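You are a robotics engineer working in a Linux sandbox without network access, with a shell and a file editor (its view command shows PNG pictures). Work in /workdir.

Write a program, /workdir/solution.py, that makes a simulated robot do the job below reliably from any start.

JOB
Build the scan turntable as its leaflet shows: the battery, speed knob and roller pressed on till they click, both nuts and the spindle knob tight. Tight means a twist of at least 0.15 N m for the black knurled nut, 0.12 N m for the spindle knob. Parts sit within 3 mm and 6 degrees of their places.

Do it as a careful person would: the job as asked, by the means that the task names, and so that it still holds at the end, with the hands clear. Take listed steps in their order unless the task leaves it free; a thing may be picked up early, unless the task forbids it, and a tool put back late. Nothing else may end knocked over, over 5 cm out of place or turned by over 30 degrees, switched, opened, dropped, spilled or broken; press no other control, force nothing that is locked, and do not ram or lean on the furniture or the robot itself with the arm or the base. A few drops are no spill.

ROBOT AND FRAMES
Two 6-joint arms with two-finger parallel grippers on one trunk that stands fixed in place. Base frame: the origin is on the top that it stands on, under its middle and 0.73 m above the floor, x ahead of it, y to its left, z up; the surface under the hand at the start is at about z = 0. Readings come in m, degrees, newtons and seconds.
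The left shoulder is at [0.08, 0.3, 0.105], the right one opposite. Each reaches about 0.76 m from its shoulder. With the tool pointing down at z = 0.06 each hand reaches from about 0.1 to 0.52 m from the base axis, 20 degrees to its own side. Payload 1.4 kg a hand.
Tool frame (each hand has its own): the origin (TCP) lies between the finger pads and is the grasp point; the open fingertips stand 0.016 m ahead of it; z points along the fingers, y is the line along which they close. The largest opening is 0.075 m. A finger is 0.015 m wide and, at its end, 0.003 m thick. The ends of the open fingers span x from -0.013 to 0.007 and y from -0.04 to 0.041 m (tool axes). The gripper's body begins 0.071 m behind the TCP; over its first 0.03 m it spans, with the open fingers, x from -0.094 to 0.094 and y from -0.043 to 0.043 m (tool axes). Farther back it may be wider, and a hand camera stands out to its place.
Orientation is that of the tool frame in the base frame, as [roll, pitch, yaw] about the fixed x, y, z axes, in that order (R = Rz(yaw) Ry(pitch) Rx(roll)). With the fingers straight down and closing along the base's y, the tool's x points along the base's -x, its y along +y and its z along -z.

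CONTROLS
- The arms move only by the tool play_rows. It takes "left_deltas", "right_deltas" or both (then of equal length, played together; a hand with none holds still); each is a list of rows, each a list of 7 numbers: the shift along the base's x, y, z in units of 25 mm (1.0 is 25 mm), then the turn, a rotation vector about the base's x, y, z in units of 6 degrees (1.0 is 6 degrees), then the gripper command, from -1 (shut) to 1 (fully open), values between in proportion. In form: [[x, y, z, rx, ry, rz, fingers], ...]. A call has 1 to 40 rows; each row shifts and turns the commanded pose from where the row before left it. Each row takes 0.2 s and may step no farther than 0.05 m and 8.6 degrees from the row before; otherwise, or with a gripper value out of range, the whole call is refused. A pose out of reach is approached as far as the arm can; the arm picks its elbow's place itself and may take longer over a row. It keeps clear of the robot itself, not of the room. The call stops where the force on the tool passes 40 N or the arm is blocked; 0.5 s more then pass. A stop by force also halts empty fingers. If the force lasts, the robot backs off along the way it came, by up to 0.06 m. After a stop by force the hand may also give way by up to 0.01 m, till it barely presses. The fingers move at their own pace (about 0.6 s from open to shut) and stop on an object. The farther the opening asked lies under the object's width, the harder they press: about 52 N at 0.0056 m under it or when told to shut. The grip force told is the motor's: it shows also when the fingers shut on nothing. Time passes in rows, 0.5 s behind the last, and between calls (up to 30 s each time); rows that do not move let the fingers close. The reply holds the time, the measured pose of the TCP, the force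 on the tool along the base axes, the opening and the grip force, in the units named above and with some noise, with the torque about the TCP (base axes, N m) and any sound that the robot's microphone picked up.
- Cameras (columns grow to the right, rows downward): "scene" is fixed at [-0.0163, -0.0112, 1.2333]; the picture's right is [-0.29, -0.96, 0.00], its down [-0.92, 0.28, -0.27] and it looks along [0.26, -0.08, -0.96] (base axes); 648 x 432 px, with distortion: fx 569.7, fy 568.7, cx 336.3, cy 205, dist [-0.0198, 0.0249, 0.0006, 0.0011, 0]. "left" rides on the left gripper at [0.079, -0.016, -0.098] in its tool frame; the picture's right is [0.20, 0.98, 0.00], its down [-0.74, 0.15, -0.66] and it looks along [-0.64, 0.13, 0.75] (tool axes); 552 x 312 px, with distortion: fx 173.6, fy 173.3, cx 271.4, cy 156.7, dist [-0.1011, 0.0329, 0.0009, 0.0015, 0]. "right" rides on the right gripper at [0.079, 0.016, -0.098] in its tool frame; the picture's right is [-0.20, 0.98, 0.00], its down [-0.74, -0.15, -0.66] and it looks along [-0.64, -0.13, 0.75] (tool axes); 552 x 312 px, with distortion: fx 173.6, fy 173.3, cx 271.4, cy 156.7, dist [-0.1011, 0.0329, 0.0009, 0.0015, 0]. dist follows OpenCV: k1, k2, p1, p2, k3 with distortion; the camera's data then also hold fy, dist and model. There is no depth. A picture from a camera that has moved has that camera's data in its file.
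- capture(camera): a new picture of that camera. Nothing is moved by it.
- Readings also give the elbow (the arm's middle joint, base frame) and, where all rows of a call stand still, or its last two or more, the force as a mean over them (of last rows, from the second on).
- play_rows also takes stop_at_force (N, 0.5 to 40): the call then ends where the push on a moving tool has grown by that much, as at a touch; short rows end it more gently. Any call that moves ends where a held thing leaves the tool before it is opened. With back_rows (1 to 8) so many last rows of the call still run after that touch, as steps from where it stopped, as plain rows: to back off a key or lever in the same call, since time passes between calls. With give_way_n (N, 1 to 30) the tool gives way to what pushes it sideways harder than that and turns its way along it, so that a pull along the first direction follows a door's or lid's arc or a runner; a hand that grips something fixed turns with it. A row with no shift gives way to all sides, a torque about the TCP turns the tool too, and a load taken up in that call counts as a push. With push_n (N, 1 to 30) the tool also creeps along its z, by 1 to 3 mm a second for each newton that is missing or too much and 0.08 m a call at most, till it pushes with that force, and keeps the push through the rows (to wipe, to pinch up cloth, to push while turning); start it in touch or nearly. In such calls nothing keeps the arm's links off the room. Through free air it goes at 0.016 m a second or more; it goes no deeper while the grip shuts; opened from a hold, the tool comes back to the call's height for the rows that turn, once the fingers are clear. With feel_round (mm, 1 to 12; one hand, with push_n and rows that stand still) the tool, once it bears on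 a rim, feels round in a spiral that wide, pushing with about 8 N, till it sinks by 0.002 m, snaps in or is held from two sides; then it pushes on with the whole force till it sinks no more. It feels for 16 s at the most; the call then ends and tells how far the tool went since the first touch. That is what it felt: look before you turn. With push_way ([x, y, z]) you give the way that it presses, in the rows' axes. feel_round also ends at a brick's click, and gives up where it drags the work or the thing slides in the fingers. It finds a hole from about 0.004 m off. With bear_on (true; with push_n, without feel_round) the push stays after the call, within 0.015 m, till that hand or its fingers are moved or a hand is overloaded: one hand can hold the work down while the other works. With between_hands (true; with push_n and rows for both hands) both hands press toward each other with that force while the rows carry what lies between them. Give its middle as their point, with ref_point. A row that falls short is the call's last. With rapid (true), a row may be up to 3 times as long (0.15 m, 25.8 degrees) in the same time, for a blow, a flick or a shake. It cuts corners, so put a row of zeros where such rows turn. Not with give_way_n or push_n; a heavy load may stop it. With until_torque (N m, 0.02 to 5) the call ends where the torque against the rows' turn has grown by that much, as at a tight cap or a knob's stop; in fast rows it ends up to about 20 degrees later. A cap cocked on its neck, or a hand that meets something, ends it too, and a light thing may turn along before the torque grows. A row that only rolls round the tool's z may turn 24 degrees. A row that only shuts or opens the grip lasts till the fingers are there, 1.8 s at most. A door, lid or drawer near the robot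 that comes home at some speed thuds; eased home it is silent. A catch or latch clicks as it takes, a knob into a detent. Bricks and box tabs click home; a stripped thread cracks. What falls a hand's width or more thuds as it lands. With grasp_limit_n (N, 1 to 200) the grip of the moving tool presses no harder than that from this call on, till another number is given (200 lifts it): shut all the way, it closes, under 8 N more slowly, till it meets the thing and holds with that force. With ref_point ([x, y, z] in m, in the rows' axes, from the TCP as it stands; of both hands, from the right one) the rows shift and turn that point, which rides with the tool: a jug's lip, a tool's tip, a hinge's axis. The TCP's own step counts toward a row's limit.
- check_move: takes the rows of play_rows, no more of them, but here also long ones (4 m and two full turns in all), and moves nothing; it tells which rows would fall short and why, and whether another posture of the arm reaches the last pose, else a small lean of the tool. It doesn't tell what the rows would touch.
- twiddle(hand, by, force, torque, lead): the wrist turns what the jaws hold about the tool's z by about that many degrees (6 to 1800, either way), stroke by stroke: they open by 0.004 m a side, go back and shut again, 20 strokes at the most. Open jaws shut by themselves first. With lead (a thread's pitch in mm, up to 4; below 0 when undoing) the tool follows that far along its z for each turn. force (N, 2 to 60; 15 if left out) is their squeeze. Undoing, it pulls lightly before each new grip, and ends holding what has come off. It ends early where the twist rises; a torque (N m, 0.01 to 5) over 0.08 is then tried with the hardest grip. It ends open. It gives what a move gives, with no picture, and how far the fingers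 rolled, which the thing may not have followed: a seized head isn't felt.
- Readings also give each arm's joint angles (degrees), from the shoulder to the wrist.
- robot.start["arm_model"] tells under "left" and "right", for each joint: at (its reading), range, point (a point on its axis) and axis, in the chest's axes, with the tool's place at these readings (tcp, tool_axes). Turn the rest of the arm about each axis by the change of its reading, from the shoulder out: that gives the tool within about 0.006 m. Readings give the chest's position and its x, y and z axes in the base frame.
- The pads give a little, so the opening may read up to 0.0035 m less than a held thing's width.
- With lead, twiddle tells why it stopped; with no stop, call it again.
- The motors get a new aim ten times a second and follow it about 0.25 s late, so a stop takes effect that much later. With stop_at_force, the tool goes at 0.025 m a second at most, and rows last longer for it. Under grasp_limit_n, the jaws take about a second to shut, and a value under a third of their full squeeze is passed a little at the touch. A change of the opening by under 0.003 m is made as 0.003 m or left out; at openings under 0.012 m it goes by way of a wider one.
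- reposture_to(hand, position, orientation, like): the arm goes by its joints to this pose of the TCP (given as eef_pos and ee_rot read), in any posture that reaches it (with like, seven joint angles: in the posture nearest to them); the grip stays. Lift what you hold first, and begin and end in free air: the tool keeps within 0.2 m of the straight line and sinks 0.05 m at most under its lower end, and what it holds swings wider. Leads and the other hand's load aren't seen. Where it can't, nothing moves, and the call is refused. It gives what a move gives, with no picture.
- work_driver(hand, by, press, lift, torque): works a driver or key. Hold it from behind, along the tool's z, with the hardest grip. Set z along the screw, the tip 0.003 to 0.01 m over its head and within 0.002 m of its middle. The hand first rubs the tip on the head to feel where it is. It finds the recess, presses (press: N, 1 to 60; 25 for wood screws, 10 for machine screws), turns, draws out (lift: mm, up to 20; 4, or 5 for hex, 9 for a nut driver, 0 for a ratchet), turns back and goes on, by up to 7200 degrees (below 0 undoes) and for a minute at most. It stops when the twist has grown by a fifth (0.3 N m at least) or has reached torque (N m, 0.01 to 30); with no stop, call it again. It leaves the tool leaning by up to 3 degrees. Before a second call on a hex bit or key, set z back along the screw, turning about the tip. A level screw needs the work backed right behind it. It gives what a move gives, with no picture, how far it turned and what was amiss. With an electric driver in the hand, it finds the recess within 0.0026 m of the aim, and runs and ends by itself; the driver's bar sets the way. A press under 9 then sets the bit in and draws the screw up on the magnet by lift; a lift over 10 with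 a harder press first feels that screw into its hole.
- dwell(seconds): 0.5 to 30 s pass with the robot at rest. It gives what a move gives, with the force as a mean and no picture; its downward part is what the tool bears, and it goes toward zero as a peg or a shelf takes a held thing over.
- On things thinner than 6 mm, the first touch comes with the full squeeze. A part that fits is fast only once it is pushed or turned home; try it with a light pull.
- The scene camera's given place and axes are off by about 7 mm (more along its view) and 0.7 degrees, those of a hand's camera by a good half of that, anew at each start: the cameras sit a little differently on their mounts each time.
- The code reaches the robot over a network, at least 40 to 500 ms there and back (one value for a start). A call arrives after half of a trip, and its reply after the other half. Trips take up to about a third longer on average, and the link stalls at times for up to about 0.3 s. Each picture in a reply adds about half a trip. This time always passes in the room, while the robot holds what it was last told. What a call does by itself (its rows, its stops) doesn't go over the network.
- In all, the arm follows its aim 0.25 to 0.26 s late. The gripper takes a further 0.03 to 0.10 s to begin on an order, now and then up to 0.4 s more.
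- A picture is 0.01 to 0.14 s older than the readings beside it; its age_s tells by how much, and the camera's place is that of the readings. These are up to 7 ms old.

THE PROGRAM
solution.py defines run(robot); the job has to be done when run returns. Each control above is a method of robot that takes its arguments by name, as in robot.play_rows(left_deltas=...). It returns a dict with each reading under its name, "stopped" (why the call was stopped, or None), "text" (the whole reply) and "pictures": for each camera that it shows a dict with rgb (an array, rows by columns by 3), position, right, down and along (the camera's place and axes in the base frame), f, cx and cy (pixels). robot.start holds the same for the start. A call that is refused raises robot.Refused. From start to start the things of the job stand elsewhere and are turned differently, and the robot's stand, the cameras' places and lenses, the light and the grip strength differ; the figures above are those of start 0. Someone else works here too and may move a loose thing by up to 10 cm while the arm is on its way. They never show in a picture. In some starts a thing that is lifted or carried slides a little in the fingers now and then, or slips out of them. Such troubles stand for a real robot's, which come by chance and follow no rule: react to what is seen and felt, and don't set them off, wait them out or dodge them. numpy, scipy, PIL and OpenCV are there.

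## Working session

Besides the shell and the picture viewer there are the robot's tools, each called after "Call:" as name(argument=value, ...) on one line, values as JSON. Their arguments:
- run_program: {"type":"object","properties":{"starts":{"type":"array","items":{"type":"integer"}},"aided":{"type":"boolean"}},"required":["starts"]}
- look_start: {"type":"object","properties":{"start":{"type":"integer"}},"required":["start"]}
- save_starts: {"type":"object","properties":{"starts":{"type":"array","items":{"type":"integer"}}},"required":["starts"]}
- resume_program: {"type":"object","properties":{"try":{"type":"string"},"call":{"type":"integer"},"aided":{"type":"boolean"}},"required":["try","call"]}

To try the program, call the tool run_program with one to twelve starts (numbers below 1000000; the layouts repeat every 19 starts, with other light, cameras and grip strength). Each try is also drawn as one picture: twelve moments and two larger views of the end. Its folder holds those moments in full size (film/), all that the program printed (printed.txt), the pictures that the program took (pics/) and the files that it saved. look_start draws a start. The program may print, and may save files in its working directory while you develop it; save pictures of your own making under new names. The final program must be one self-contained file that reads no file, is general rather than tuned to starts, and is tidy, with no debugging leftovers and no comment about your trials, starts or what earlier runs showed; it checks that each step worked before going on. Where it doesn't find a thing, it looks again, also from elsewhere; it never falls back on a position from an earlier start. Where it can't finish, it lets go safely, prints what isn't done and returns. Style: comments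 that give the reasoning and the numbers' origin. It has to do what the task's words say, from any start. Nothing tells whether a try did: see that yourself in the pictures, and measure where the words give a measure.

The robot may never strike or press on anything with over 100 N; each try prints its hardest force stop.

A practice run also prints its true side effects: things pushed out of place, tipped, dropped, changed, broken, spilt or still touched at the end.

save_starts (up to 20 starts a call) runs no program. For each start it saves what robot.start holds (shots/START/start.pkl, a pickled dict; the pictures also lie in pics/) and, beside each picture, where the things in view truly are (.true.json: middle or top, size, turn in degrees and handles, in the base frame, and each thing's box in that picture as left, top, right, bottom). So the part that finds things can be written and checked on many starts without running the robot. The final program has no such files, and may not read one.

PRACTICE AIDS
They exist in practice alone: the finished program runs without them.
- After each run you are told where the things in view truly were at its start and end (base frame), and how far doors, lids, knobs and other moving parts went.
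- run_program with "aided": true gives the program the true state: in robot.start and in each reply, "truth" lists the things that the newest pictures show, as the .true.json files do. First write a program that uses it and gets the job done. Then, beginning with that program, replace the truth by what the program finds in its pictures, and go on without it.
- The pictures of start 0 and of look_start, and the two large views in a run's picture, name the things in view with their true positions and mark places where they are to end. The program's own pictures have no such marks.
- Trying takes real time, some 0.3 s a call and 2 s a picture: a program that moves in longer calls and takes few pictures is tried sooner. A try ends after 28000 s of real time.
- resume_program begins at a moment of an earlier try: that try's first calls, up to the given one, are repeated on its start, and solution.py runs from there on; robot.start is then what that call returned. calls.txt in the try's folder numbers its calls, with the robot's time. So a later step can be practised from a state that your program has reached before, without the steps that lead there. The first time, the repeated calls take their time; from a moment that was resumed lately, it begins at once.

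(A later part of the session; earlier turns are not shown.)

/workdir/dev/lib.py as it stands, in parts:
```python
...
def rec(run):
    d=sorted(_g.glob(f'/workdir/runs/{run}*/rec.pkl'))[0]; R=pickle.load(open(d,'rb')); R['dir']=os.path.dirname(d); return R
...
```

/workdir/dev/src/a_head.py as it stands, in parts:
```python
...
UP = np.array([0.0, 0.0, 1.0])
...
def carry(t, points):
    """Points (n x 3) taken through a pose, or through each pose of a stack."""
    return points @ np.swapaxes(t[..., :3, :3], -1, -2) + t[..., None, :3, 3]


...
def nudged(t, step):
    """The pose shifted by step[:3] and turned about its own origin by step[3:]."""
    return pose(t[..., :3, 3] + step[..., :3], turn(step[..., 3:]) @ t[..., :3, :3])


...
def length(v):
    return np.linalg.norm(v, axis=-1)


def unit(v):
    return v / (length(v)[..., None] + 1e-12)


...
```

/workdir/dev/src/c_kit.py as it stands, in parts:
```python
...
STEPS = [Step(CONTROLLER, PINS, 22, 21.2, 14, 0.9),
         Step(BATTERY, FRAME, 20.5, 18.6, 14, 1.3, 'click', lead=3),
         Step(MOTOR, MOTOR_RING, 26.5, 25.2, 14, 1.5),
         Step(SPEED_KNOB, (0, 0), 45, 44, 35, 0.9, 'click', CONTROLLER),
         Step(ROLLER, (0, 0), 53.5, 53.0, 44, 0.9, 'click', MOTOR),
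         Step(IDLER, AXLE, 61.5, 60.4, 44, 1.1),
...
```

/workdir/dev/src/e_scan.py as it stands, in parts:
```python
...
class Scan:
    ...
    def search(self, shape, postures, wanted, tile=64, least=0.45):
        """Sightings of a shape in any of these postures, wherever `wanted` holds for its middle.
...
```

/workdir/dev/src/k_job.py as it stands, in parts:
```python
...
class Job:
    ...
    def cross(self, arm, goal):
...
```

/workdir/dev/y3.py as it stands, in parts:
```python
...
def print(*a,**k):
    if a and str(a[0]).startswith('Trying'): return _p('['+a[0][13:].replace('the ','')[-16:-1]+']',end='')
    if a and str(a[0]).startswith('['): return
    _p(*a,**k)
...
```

View /workdir/v/a.png

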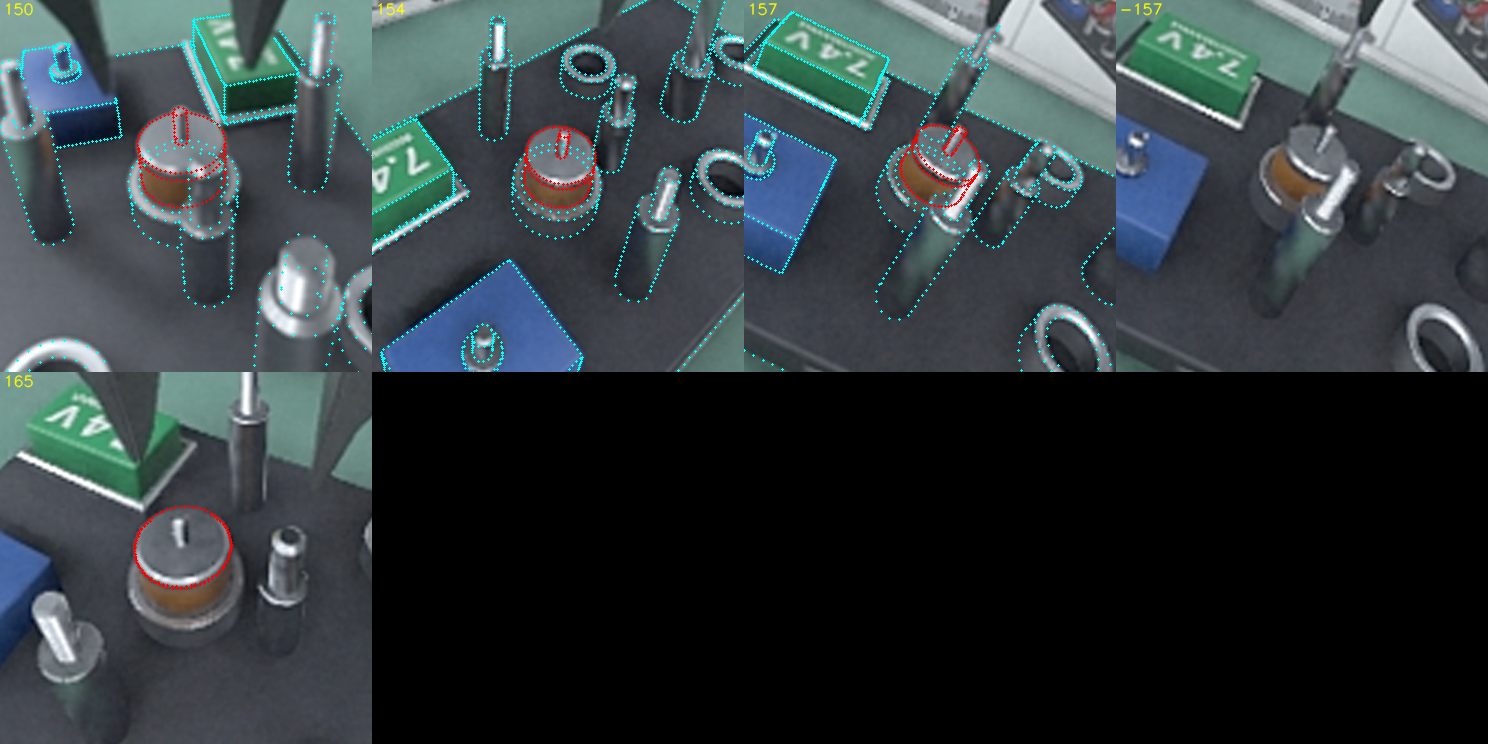

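```bash
cd /workdir/dev; cat > t106.py <<'E'
from lib import *
import glob,os,re
KIND={k.name:k for k in (s.kind for s in STEPS)}
O=[]
for d in sorted(glob.glob('../runs/03[2-9]_*')+glob.glob('../runs/04[0-9]_*')):
    try: R=rec(os.path.basename(d))
    except Exception as e: continue
    N=R['notes']; name=os.path.basename(d)
    for i,n in enumerate(N):
        if n['tag']=='inspect' and 'm1' in n and not n['match']>max(.45,n['m1']-.12):
            k=KIND[n['kind']]; P=n['pose']; F=nudged(P,n['off']); p=k.level*UP[None]
            dlt=(carry(F,p)-carry(P,p))[0]; s=unit(carry(P,p)[0]-n['cam'][:3,3])
            nxt=[m for m in N[i+1:] if m['tag'] in('inspect','setback','move')][:1]
            print(name,n['call'],n['kind'],'%.2f %.2f'%(n['match'],n['m1']),'cross %.1f dz %.1f tilt %.0f view %.0f'%(length(np.cross(dlt,s))*1e3,dlt[2]*1e3,np.degrees(length(n['off'][3:5])),np.degrees(np.arccos(-s[2]))),[(m['tag'],round(m.get('match',0),2)) for m in nxt])
    for i,(n,kw,rep,t) in enumerate(R['log']):
        if n=='play_rows' and rep and 'out of reach' in rep.get('text',''):
            side=[k for k in kw if k.endswith('deltas')][0][:-7]
            tb=[[l.strip().split(', in ')[-1] for l in m['tb'].split('\n') if 'File' in l][2:] for m in N if m['tag']=='setback' and 0<=m['call']-i<=3]
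            O.append((name,i+1,side,len(kw[side+'_deltas']),np.round(rep[side+'_eef_pos'],2).tolist(),np.round(rep[side+'_joint angles']).astype(int).tolist(),re.search(r'\(row[^;]*',rep['text']).group(0),tb[:1]))
for o in O: print(*o)
E
python t106.py
```

```text
032_start20 839 marker peg 0.32 0.84 cross 11.5 dz -18.0 tilt 1 view 21 [('inspect', np.float64(0.55))]
032_start20 843 marker peg 0.55 0.81 cross 3.7 dz -5.0 tilt 0 view 19 [('inspect', np.float64(0.85))]
032_start23 395 ball post 0.65 0.89 cross 3.0 dz -0.5 tilt 2 view 8 [('inspect', np.float64(0.81))]
032_start26 907 marker peg 0.32 0.87 cross 6.2 dz -13.6 tilt 2 view 48 [('inspect', np.float64(0.33))]
032_start26 910 marker peg 0.33 0.90 cross 7.7 dz -7.0 tilt 4 view 42 [('inspect', np.float64(0.51))]
032_start26 913 marker peg 0.51 0.85 cross 8.0 dz 1.8 tilt 3 view 26 [('setback', 0)]
032_start27 320 ball post 0.66 0.93 cross 2.1 dz -0.8 tilt 8 view 11 [('inspect', np.float64(0.82))]
032_start32 131 motor 0.71 0.83 cross 1.5 dz -2.0 tilt 6 view 43 [('inspect', np.float64(0.71))]
032_start36 916 marker peg 0.57 0.88 cross 3.1 dz 2.0 tilt 1 view 14 [('inspect', np.float64(0.77))]
032_start37 257 motor 0.62 0.79 cross 1.6 dz -3.3 tilt 5 view 44 [('inspect', np.float64(0.86))]
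036_start14 148 motor 0.50 0.67 cross 10.4 dz -6.1 tilt 1 view 45 [('inspect', np.float64(0.4))]
036_start14 151 motor 0.40 0.50 cross 11.0 dz -9.9 tilt 2 view 50 [('inspect', np.float64(0.4))]
036_start14 154 motor 0.40 0.53 cross 13.8 dz -4.9 tilt 5 view 34 [('setback', 0)]
036_start41 190 motor 0.52 0.74 cross 1.7 dz 0.9 tilt 7 view 40 [('inspect', np.float64(0.76))]
036_start41 195 motor 0.76 0.88 cross 3.4 dz 36.9 tilt 7 view 17 [('inspect', np.float64(0.83))]
037_start42 94 ball post 0.67 0.91 cross 3.0 dz -1.2 tilt 1 view 6 [('inspect', np.float64(0.62))]
037_start42 97 ball post 0.62 0.80 cross 8.5 dz 7.4 tilt 14 view 20 [('inspect', np.float64(0.86))]
038_start49 252 ball post 0.64 0.79 cross 8.6 dz 8.0 tilt 14 view 21 [('inspect', np.float64(0.63))]
038_start49 910 marker peg 0.38 0.42 cross 3.8 dz -2.2 tilt 3 view 19 [('inspect', np.float64(0.53))]
038_start49 913 marker peg 0.53 0.90 cross 16.3 dz 3.8 tilt 1 view 49 [('inspect', np.float64(0.4))]
038_start49 916 marker peg 0.40 0.92 cross 21.1 dz -0.6 tilt 3 view 51 [('setback', 0)]
038_start53 876 marker peg 0.72 0.86 cross 0.4 dz -0.0 tilt 3 view 21 [('inspect', np.float64(0.9))]
038_start54 913 marker peg 0.71 0.86 cross 0.5 dz 6.7 tilt 3 view 12 [('inspect', np.float64(0.83))]
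040_start44 984 marker peg 0.78 0.94 cross 0.9 dz -2.9 tilt 3 view 53 [('inspect', np.float64(0.95))]
042_start105 1674 ball post 0.56 0.94 cross 3.3 dz -3.0 tilt 3 view 6 [('inspect', np.float64(0.72))]
042_start110 130 motor 0.58 0.73 cross 0.7 dz 0.2 tilt 7 view 38 [('inspect', np.float64(0.84))]
042_start110 1275 marker peg 0.75 0.88 cross 1.1 dz 8.1 tilt 8 view 20 [('inspect', np.float64(0.9))]
042_start111 158 motor 0.63 0.78 cross 1.2 dz 0.9 tilt 6 view 50 [('inspect', np.float64(0.74))]
042_start209 273 ball post 0.70 0.83 cross 7.5 dz 12.9 tilt 14 view 21 [('inspect', np.float64(0.73))]
042_start209 868 marker peg 0.74 0.90 cross 1.7 dz 8.9 tilt 7 view 13 [('inspect', np.float64(0.91))]
042_start65 321 ball post 0.67 0.87 cross 2.1 dz 3.9 tilt 8 view 13 [('inspect', np.float64(0.71))]
042_start65 845 marker peg 0.62 0.77 cross 9.2 dz -11.9 tilt 2 view 19 [('inspect', np.float64(0.84))]
042_start68 337 ball post 0.70 0.90 cross 2.1 dz 2.5 tilt 6 view 15 [('inspect', np.float64(0.79))]
042_start70 134 motor 0.71 0.85 cross 1.4 dz 2.2 tilt 7 view 45 [('inspect', np.float64(0.74))]
046_start300 125 motor 0.64 0.82 cross 1.4 dz -0.7 tilt 8 view 37 [('inspect', np.float64(0.83))]
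046_start316 328 ball post 0.74 0.89 cross 2.2 dz -0.2 tilt 7 view 22 [('inspect', np.float64(0.71))]
046_start328 999 marker peg 0.69 0.83 cross 1.0 dz 4.5 tilt 6 view 20 [('inspect', np.float64(0.91))]
046_start351 150 motor 0.61 0.73 cross 1.6 dz -1.8 tilt 5 view 47 [('inspect', np.float64(0.57))]
046_start351 154 motor 0.57 0.80 cross 0.9 dz 0.1 tilt 8 view 38 [('inspect', np.float64(0.62))]
046_start351 157 motor 0.62 0.92 cross 1.8 dz -10.5 tilt 2 view 51 [('setback', 0)]
046_start357 188 motor 0.64 0.83 cross 0.4 dz 3.6 tilt 8 view 34 [('inspect', np.float64(0.79))]
032_start36 186 left 7 [0.13, -0.22, 0.03] [77, 36, 0, 86, 21, 70, -18] (row 2: the arm would meet the robot's body []
033_start3 200 left 9 [0.1, -0.04, 0.03] [81, 16, 0, 106, 54, 72, -75] (row 9: the arm would meet the robot's body []
033_start5 264 left 1 [0.43, 0.13, 0.02] [27, 17, 0, 110, 27, 104, 38] (row 1: the arm can't take that pose from this posture []
035_start0 256 left 1 [0.42, -0.19, 0.06] [40, 64, 0, 44, 50, 43, 114] (row 1: the arm can't take that pose from this posture [['stand_up', 'pick', 'set_fingers', 'follow']]
036_start42 364 right 40 [0.16, -0.31, 0.11] [37, -9, 0, 131, 87, 106, -24] (row 3: joint 4 at its end (1 is at the shoulder) [['advance', 'set_down', 'bring', 'travel', 'cross', 'follow']]
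036_start42 366 right 5 [0.15, -0.31, 0.1] [37, -6, 0, 131, 87, 106, -23] (row 5: joint 4 at its end (1 is at the shoulder) [['advance', 'set_down', 'bring', 'travel', 'cross', 'follow']]
036_start42 367 right 40 [0.14, -0.3, 0.13] [-26, -35, 0, 127, 88, 82, 13] (row 34: the arm would meet the robot's body [['put_back', 'set_down', 'bring', 'travel', 'cross', 'follow']]
036_start42 370 right 40 [0.14, -0.31, 0.13] [-26, -37, 0, 127, 87, 84, 13] (row 34: the arm would meet the robot's body [['put_back', 'set_down', 'bring', 'travel', 'cross', 'follow']]
036_start42 373 right 39 [0.14, -0.3, 0.13] [-24, -36, 0, 128, 87, 83, 15] (row 31: the arm would meet the robot's body [['put_back', 'set_down', 'bring', 'travel', 'cross', 'follow']]
036_start42 374 right 32 [0.14, -0.32, 0.18] [31, -63, 0, 124, 87, 106, -25] (row 19: joint 4 at its end (1 is at the shoulder) [['put_back', 'set_down', 'bring', 'travel', 'cross', 'follow']]
036_start42 376 right 33 [0.14, -0.3, 0.13] [-27, -30, 0, 128, 87, 82, 12] (row 25: the arm would meet the robot's body [['put_back', 'set_down', 'bring', 'travel', 'cross', 'follow']]
036_start42 379 right 33 [0.14, -0.31, 0.14] [-25, -38, 0, 127, 87, 84, 13] (row 24: the arm would meet the robot's body [['put_back', 'set_down', 'bring', 'travel', 'cross', 'follow']]
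046_start318 302 right 40 [0.07, -0.08, 0.16] [108, -14, 0, 113, 73, 110, -35] (row 33: the arm would meet the robot's body [['advance', 'survey', 'peer', 'travel', 'cross', 'follow']]
046_start351 305 right 40 [0.04, -0.11, 0.11] [103, -8, 0, 115, 83, 85, -85] (row 39: the arm would meet the robot's body [['advance', 'survey', 'peer', 'travel', 'cross', 'follow']]
046_start351 309 right 40 [0.04, -0.09, 0.11] [102, -4, 0, 112, 83, 84, -88] (row 39: the arm would meet the robot's body [['advance', 'survey', 'peer', 'travel', 'cross', 'follow']]
046_start351 313 right 40 [0.04, -0.12, 0.11] [102, -8, 0, 117, 82, 82, -83] (row 39: the arm would meet the robot's body [['advance', 'survey', 'peer', 'travel', 'cross', 'follow']]
046_start351 317 right 40 [0.04, -0.12, 0.11] [103, -8, 0, 116, 83, 81, -83] (row 39: the arm would meet the robot's body [['advance', 'survey', 'peer', 'travel', 'cross', 'follow']]
046_start351 321 right 40 [0.04, -0.1, 0.1] [102, -3, 0, 113, 81, 82, -84] (row 39: the arm would meet the robot's body [['advance', 'survey', 'peer', 'travel', 'cross', 'follow']]
046_start357 247 right 7 [0.14, -0.27, 0.03] [4, 7, 0, 135, 70, 84, 4] (row 6: the arm would meet the robot's body [['advance', 'pick', 'land', 'dip', 'slide', 'follow']]
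```

```bash
cd /workdir/dev; wc -l src/*; ls /workdir/runs | tail -20; cat ed.py
```

```text
   131 src/a_head.py
   174 src/b_shapes.py
   113 src/c_kit.py
   169 src/d_view.py
   170 src/e_kin.py
   263 src/e_scan.py
   299 src/f_arm.py
    79 src/g_calib.py
   272 src/h_table.py
   177 src/i_plan.py
   343 src/j_hand.py
   390 src/k_job.py
  2580 total
042_start16
042_start209
042_start64
042_start65
042_start67
042_start68
042_start69
042_start70
046_start300
046_start301
046_start303
046_start306
046_start316
046_start318
046_start328
046_start332
046_start339
046_start351
046_start356
046_start357
import glob
def _p(p): return '/workdir/dev/'+(p if p.endswith('.py') else 'src/'+p+'.py')
def sub(p,a,b,n=1):
    p=_p(p); s=open(p).read(); assert s.count(a)>=1,(p,a); open(p,'w').write(s.replace(a,b) if n==0 else s.replace(a,b,n))
def between(p,a,b,new):
    p=_p(p); s=open(p).read(); i=s.index(a); j=s.index(b,i) if b else len(s); open(p,'w').write(s[:i]+new+s[j:])
```

```bash
cd /workdir/dev; cat src/k_job.py
```

```text
# ---------------------------------------------------------------------------
# The job.
# ---------------------------------------------------------------------------

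OVER_PARTS = 0.085  # With the TCP this high, the fingers pass over any loose part, wherever it is.


class Job:
    def __init__(self, robot):
        self.robot, self.arms = robot, [Arm(robot, side) for side in ('left', 'right')]
        self.table, self.done = Table(self.arms), 0
        self.hold = self.thread = None  # The part that is being carried, or else screwed down.
        self.sight = None  # The scan of the scene camera's picture before the last move, with the build in it.
        self.slipped = False  # Whether that move let a part slip.
        self.leads = []  # Where it has left a part that had fallen.
        self.scene_error = np.eye(4)  # From where the scene camera is said to be to where it is.

    # Getting about.

    def make_way(self, arm=None):
        """Parks the arms, but for this one."""
        for other in self.arms:
            if other is not arm and not other.parked:
                self.cross(other, PARKED)

    def travel(self, arm, goal):
        """Takes an arm to these joint angles, with the other one parked."""
        self.make_way(arm)
        self.cross(arm, goal)

    def cross(self, arm, goal):
        if not arm.reaches(goal, 0):
            raise Setback(f'the {arm.side} arm cannot reach there')
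        load = self.hold.load if self.hold and self.hold.arm is arm else np.zeros((0, 3))
        floor = OVER_PARTS + np.max(-load @ arm.tool[2, :3] - 0.02, initial=0)
        way, lack = arm.route(self.table.terrain(arm), goal, load, floor)
        if lack > 3 * MM: say('route lacks', round(lack * 1e3))  # DEV
        if lack > 0.02:
            raise Setback(f'the {arm.side} arm has no clear way')
        arm.bias = arm.bias * np.exp(-length(goal - arm.goal) / (45 * DEG))  # It holds only near where it was learnt.
        arm.follow(way, 0.8 if len(load) else 1.0)

    # Looking.

    def overlook(self):
        """A picture of the scene camera, with the arms out of its way."""
        self.make_way()
        view = View(self.robot.capture(camera='scene')['pictures']['scene'])
        view.pose = self.scene_error @ view.told
        return view

    def outlooks(self):
        """Pictures of the table by the hands, as each raised arm swings over it."""
        for arm in self.arms:
            for swing in 0, 25, 50:
                arm.follow(np.radians([swing, 0, 80, 85, 90, 0]), 1.0)
                yield arm.look()
            arm.follow(PARKED, 1.0)

    def locate_base(self, overview):
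        for view in itertools.chain([overview], self.outlooks()):
            base = find_base(self.table.scan(view, with_build=True), Assembly(self.table.fitted))
            if base is not None:
                self.table.base = base
                return
        raise Setback('the base is nowhere to be seen')

    def vantages(self, arm, target, distances, margin):
        """Postures, in random order and above all loose parts, from which a hand looks down at a point."""
        terrain = self.table.terrain(arm, [block((0, 600), (-700, 700), (0, 55))])
        postures, cameras = arm.vantages(terrain, target, distances, margin)
        return RANDOM.permutation(postures[unit(cameras[:, :3, 3] - target)[:, 2] > 0.5])

    def peer(self, target, earlier=()):
        """A picture of a point by the nearer hand that can see it, 35 degrees or more from the earlier ones; or None."""
        for arm in sorted(self.arms, key=lambda arm: length(arm.link.points[0] - target)):
            postures = self.vantages(arm, target, (0.16, 0.2, 0.25), 0.015)
            fresh = [(joints, eye) for joints, eye in zip(postures, (arm.link.forward(postures) @ arm.mount)[:, :3, 3])
                     if all(unit(eye - target) @ unit(view.eye - target) < np.cos(35 * DEG) for view in earlier)]
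            for joints, eye in fresh[:25]:
                self.make_way(arm)
                if not self.table.build.hides(target[None], eye)[0] and arm.admits(joints, arm.span):
                    self.travel(arm, joints)
                    return arm.look()

    def calibrate(self):
        """Has each hand look at the base from the postures that tell most about the arm's errors."""
        calibration = Calibration(self.arms, self.table.base)
        for arm in self.arms:
            self.make_way(arm)
            seen = 0
            for _ in range(14):
                # Until the first pictures are in, the hand may be 2 cm from where it is reckoned.
                distances, margin = ((0.25, 0.29, 0.33), 0.03) if seen < 2 else ((0.18, 0.23, 0.29), 0.015)
                postures = self.vantages(arm, raised(self.table.base, 0.03)[:3, 3], distances, margin)[:60]
                postures = sorted(postures, key=lambda joints: -calibration.gain(arm, joints))
                self.travel(arm, next((joints for joints in postures if arm.admits(joints, arm.span)), PARKED))
                seen += calibration.learn(arm.look())
                self.table.base = calibration.base()
                if seen == 8:
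                    break
            else:
                raise Setback(f'the {arm.side} hand does not recognise the base')

    def get_bearings(self):
        """Finds the base and the fixtures, and calibrates the arms and then the scene camera on the base."""
        table, first = self.table, self.overlook()
        self.locate_base(first)
        table.chart(first)
        self.calibrate()
        view = self.overlook()
        # The scene camera's given pose is off by about 7 mm and 0.7 degrees.
        doubt = spread(8 * MM, 0.7 * DEG, arm=table.base[:3, 3] - view.eye)
        before, after = (search_fit(table.scan(v, with_build=True).view, BASE, table.base, doubt) for v in (first, view))
        note('scene', match=after.match, m0=before.match, pose=after.pose, first=before.pose, base=table.base)  # DEV
        if max(before.match, after.match) > 0.55:
            shift = length(np.subtract(*view.project(np.array([before.pose, after.pose])[:, :3, 3])))
            if min(before.match, after.match) < 0.4 or shift > 4:
                raise Setback('the base was moved during calibration')
            self.scene_error = table.base @ inverse(after.pose)
            view.pose = self.scene_error @ view.told
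        table.chart(view)

    def seek_stray(self, kind, lead):
        """Looks from three sides for a part that lies anyhow near this point; tells whether it is there."""
        table, views = self.table, []
        while len(views) < 3 and (view := self.peer(raised(pose(lead), 8 * MM)[:3, 3], views)):
            views.append(view)
            note('peer', kind=kind, cam=view.pose, tool=view.arm.tool, w=view.arm.opening, lead=lead)  # DEV
        if not views:
            return False
        nearby = lambda thing: length(underneath(thing.shape, thing.pose) - lead) < 0.04
        table.loose = [thing for thing in table.loose if not (thing.shape is kind and thing.fallen and nearby(thing))]
        known = [thing for thing in table.loose if thing.worth > SURE or table.trusts(thing) and not nearby(thing)]
        part = find_stray(kind, [Scan(view, table.fixtures) for view in views], table.solids(known), [table.build] + known, lead)
        note('found', kind=kind, pose=part.pose, gain=part.gain, quality=part.quality, known=[(t.shape, t.pose) for t in known])  # DEV
        # A dark part on the dark plate shows by its edges alone, of which 0.55 or more match.
        if part.gain + part.quality - 0.15 * sum(overlap(part, old) for old in table.mistakes if old.fallen) < 0.55:
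            return False
        part.worth = SURE + part.quality
        table.loose = [thing for thing in table.loose if thing in known or not overlap(thing, part)] + [part]
        return True

    def survey(self, kind):
        """Brings the table up to date, and hunts with the hands for a part of this kind if none shows."""
        table, view = self.table, self.overlook()
        earlier, self.sight = self.sight, table.scan(view, with_build=True)
        if Fit(self.sight.view, table.build.shape, table.base, spread(2 * MM, 0.5 * DEG)).match < 0.45:
            self.locate_base(view)
        table.take_stock(view)
        leads = self.leads + (table.leads(kind, self.sight.news(earlier), 3) if self.slipped else [])
        self.leads, self.slipped = [], False
        if any(self.seek_stray(kind, lead) for lead in leads):
            return
        for target in table.hiding_places(kind):
            if closer := self.peer(target):
                table.examine(closer, target)
        if not any(map(table.trusts, table.parts(kind))):
            known = table.solids([thing for thing in table.loose if thing.worth > SURE])
            signs = self.sight.evidence([colour for _, _, colours in skin(kind) for colour in colours], known)
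            any(self.seek_stray(kind, lead) for lead in table.leads(kind, signs, 5))
        if not table.parts(kind):
            raise Setback(f'no loose {kind.name} is to be seen')

    # Handling.

    def pick(self, move):
        arm, part, kind, table = move.arm, move.part, move.part.shape, self.table
        arm.span, rise = min(WIDEST, move.width + move.spare), headroom(kind, part.pose)
        self.travel(arm, arm.lifted(arm.link.inverse(raised(part.pose @ move.grip, rise)), OVER_PARTS))
        arm.learn()
        table.examine(arm.look(), part.pose[:3, 3])
        if part not in table.parts(kind) or part.worth < SURE:
            raise Setback(f'the {kind.name} is not where it was seen')
        terrain = table.terrain(arm, without=part if part.fallen else None)
        if not np.isfinite(tool_costs(arm, terrain, (part.pose @ move.grip)[None], arm.span, rise, 2 * MM)[0]):
            raise Setback(f'there is no room for this grip on the {kind.name}')
        arm.slide(raised(part.pose @ move.grip, rise))
        drift = np.zeros(3)
        for _ in range(3):
            drift = arm.land(raised(part.pose @ move.grip, 0.5 * MM), drift)
            # The second view comes from another side, and so mends the first one's error in depth.
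            view = arm.look()
            fit = search_fit(view, kind, part.pose, part.doubt + spread(0.5 * MM, 0.2 * DEG), table.around(part))
            note('low', kind=kind, cam=view.pose, tool=arm.tool, w=arm.opening, pose=fit.pose, guess=part.pose, match=fit.match)  # DEV
            if fit.match < 0.4:
                raise Setback(f'the {kind.name} is not between the fingers')
            off, part.pose = length(gap(fit.pose, part.pose)[:2]), fit.pose
            if off < 2 * MM:
                break
        arm.set_fingers(0)
        # The pads give by up to 3.5 mm.
        if not -4.5 * MM < arm.opening - move.width < 2.5 * MM:
            arm.set_fingers(move.width + move.spare)
            table.mistakes.append(copy.copy(part))
            raise Setback(f'the fingers did not close on the {kind.name}')
        self.hold = Hold(arm, part)
        table.loose.remove(part)
        arm.rise(15 * MM)
        if not self.hold.measure([table.build]):
            raise Setback(f'the {kind.name} is not in the fingers as it should be')

    def bring(self, place, height=0.0):
        """Takes the held part to this pose, or above it if the TCP is to be at this height."""
        arm = self.hold.arm
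        self.travel(arm, arm.lifted(arm.link.inverse(place @ inverse(self.hold.grip)), height))
        self.hold.check()

    def let_go(self):
        hold, arm, self.hold = self.hold, self.hold.arm, None
        clear = headroom(hold.kind, hold.thing.pose)
        arm.relax()
        arm.set_fingers(hold.width + 12 * MM)
        arm.rise(clear)

    def set_down(self, place):
        arm = self.hold.arm
        self.bring(raised(place, 20 * MM))
        arm.learn()
        self.hold.measure([self.table.build])
        arm.slide(raised(place, 2 * MM) @ inverse(self.hold.grip))
        for _ in range(4):
            if arm.held_up < 4 * MM:
                arm.slide(raised(arm.sent, -4 * MM))
        kind, rest = self.hold.kind, self.hold.thing.pose
        stands = lean_of(place) < 35 * DEG and carry(place, kind.hull)[:, 2].min() < 2 * MM
        self.table.loose.append(Sighting(kind, levelled(rest) if stands else rest, quality=SURE))
        self.let_go()

    def insert(self, step, turn):
        hold, table = self.hold, self.table
        for attempt, tries in enumerate((8, 16)):
            if attempt:  # The part may have shifted in the fingers.
                self.bring(raised(hold.origin, 20 * MM))
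                hold.measure([table.build])
            above = lambda: raised(table.base @ table.place(step, turn), step.top - step.seat + 10 * MM)
            # A first look from above all pins tells whether the base is still where it was.
            self.bring(above(), 0.15)
            table.sight_base(hold.arm.look(), step, hold.thing)
            self.bring(above())
            hold.arm.learn()
            insertion = Insertion(table, hold, step, turn)
            if (attempt or not insertion.in_doubt) and insertion.run(tries):
                return
        raise Setback(f'the {hold.kind.name} does not go into its place')

    def inspect(self, arm, step, turn, height):
        """Looks whether a part sits in its place, at this height: with the hand that has left it, and in
        doubt from elsewhere."""
        table = self.table
        place = lambda base: base @ levelled(table.place(step, turn), height)
        for attempt in range(3):
            view = self.peer(raised(place(table.base), step.kind.height)[:3, 3]) if attempt else arm.look()
            if not view:
                continue
            base = table.sight_base(view, step, Thing(step.kind, place(table.base)))
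            others = [Thing(Assembly(table.fitted), base)]
            seated = Fit(view, step.kind, place(base), spread(0.6 * MM, 1 * DEG), others)
            free = search_fit(view, step.kind, place(base), spread(6 * MM, 3 * DEG), others)
            note('inspect', kind=step.kind, cam=view.pose, tool=view.arm.tool, w=view.arm.opening, pose=seated.pose, off=gap(free.pose, place(base)), match=seated.match, m1=free.match, count=seated.count)  # DEV
            if seated.match > max(0.45, free.match - 0.12):
                return True
        if free.match > 0.75:  # It has stuck on the way.
            table.loose.append(Sighting(step.kind, free.pose, quality=SURE + free.match))
        else:
            self.leads, self.slipped = [place(table.base)[:3, 3]], True
        return False

    def fit(self, step, turn):
        arm = self.hold.arm
        self.insert(step, turn)
        if step.finish == 'screw':
            self.thread, self.hold = Tightening(self.table, self.hold, step, turn), None
            return self.tighten()
        self.let_go()
        if 'snap' not in arm.sounds and not self.inspect(arm, step, turn, step.seat):
            raise Setback(f'the {step.kind.name} does not sit in its place')
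        self.table.fitted.append(Thing(step.kind, self.table.place(step, turn)))

    def return_to_thread(self, variety):
        """After a setback, takes a hand back over the part that was being screwed down."""
        thread = self.thread
        thread.use(*plan_twist(self.table, self.arms, thread.step, variety))
        arm, tool = thread.arm, thread.tools(0.0)
        arm.span, above = thread.hold.width + SPARE, arm.lifted(arm.link.inverse(tool), tool[2, 3] + 20 * MM)
        self.travel(arm, above)
        if not self.inspect(arm, thread.step, thread.turn, thread.place[2, 3]):
            self.thread = None
            raise Setback(f'the {thread.step.kind.name} has come off its thread')
        self.travel(arm, above)
        thread.sight()

    def tighten(self):
        thread = self.thread
        tight = thread.run()
        self.thread, self.hold = None, thread.hold
        if not tight:
            raise Setback(f'the {thread.step.kind.name} is not on its thread')
        self.let_go()
        self.table.fitted.append(Thing(thread.step.kind, self.table.place(thread.step)))

    def put_back(self):
        """Sets the held part down where it came from.  One that had fallen is rather stood on the nearest bare spot."""
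        arm, hold = self.hold.arm, self.hold
        arm.rise(hold.kind.height + 0.03)
        terrain, origin = self.table.terrain(arm), hold.origin[:3, 3]
        spots = [origin] * int(not astray(hold.origin)) + self.table.bare_spots(terrain, hold.kind, origin)
        for spot in spots:
            places = standing(*spot[:2], yaw_of(hold.origin) + YAWS * DEG)
            costs = tool_costs(arm, terrain, places @ inverse(hold.grip), hold.width + 12 * MM, 0.025)
            if costs.min() < 9:
                return self.set_down(places[np.argmin(costs)])
        self.set_down(hold.origin)

    def recover(self):
        """Sets down what is still held, and brings the hands clear."""
        if self.hold and not self.hold.lost:
            self.put_back()
        self.slipped, self.hold = self.slipped or bool(self.hold), None
        for arm in self.arms:
            if not arm.parked:
                arm.relax()
                arm.set_fingers(max(arm.span, arm.opening + 10 * MM))
                arm.rise(0.03)
                self.cross(arm, PARKED)

    def persist(self, action, tries):
        """Runs an action till it gives True, with the count of the setbacks so far as its argument."""
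        setbacks, tidy = 0, True
        for _ in range(tries):
            try:
                if not tidy:
                    self.recover()
                tidy = True
                if action(setbacks):
                    return
            except (Setback, self.robot.Refused) as setback:
                print(f'Trying anew: {setback}.')
                note('setback', text=str(setback), tb=traceback.format_exc())  # DEV
                setbacks, tidy = setbacks + 1, False
        raise Setback('there were too many setbacks')

    def advance(self, step, setbacks):
        """Makes one move for a step; tells whether that completed it."""
        if self.thread:
            self.return_to_thread(0.4 * setbacks)
            self.tighten()
            return True
        self.survey(step.kind)
        self.make_way()
        parts = list(filter(self.table.trusts, self.table.parts(step.kind))) or self.table.parts(step.kind)[:1]
        if not (move := plan_move(self.table, self.arms, step, parts, 0.4 * setbacks)):
            self.table.disbelieve(parts)
            self.leads = [underneath(step.kind, part.pose) for part in parts if part.fallen]
            raise Setback(f'no grip takes the {step.kind.name} to its place')
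        note('move', kind=step.kind, arm=move.arm.side, cost=move.cost, target=move.target, grip=move.grip, pose=move.part.pose)  # DEV
        fallen = move.part.fallen
        self.leads = [underneath(step.kind, move.part.pose)] * int(fallen)
        self.pick(move)
        self.leads = []
        if move.target is None:
            self.fit(step, move.turn)
        else:
            self.set_down(move.target)
            self.leads = [underneath(step.kind, move.target)] * int(fallen)  # It may roll, or topple again.
        return move.target is None

    def prepare(self):
        for arm in self.arms:
            arm.follow([arm.lifted(arm.joints, 0.22), PARKED], 1.0)
        self.persist(lambda setbacks: self.get_bearings() or True, 3)

    def work(self, step):
        self.persist(lambda setbacks: self.advance(step, setbacks), 12)

    def run(self):
        try:
            self.prepare()
            for step in STEPS:
                self.work(step)
                self.done += 1
        except Setback as setback:
            print(f'Giving up: {setback}.  Not fitted:', ', '.join(step.kind.name for step in STEPS[self.done:]) + '.')
        self.persist(lambda setbacks: self.recover() or True, 3)


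def run(robot):
    Job(robot).run()
```

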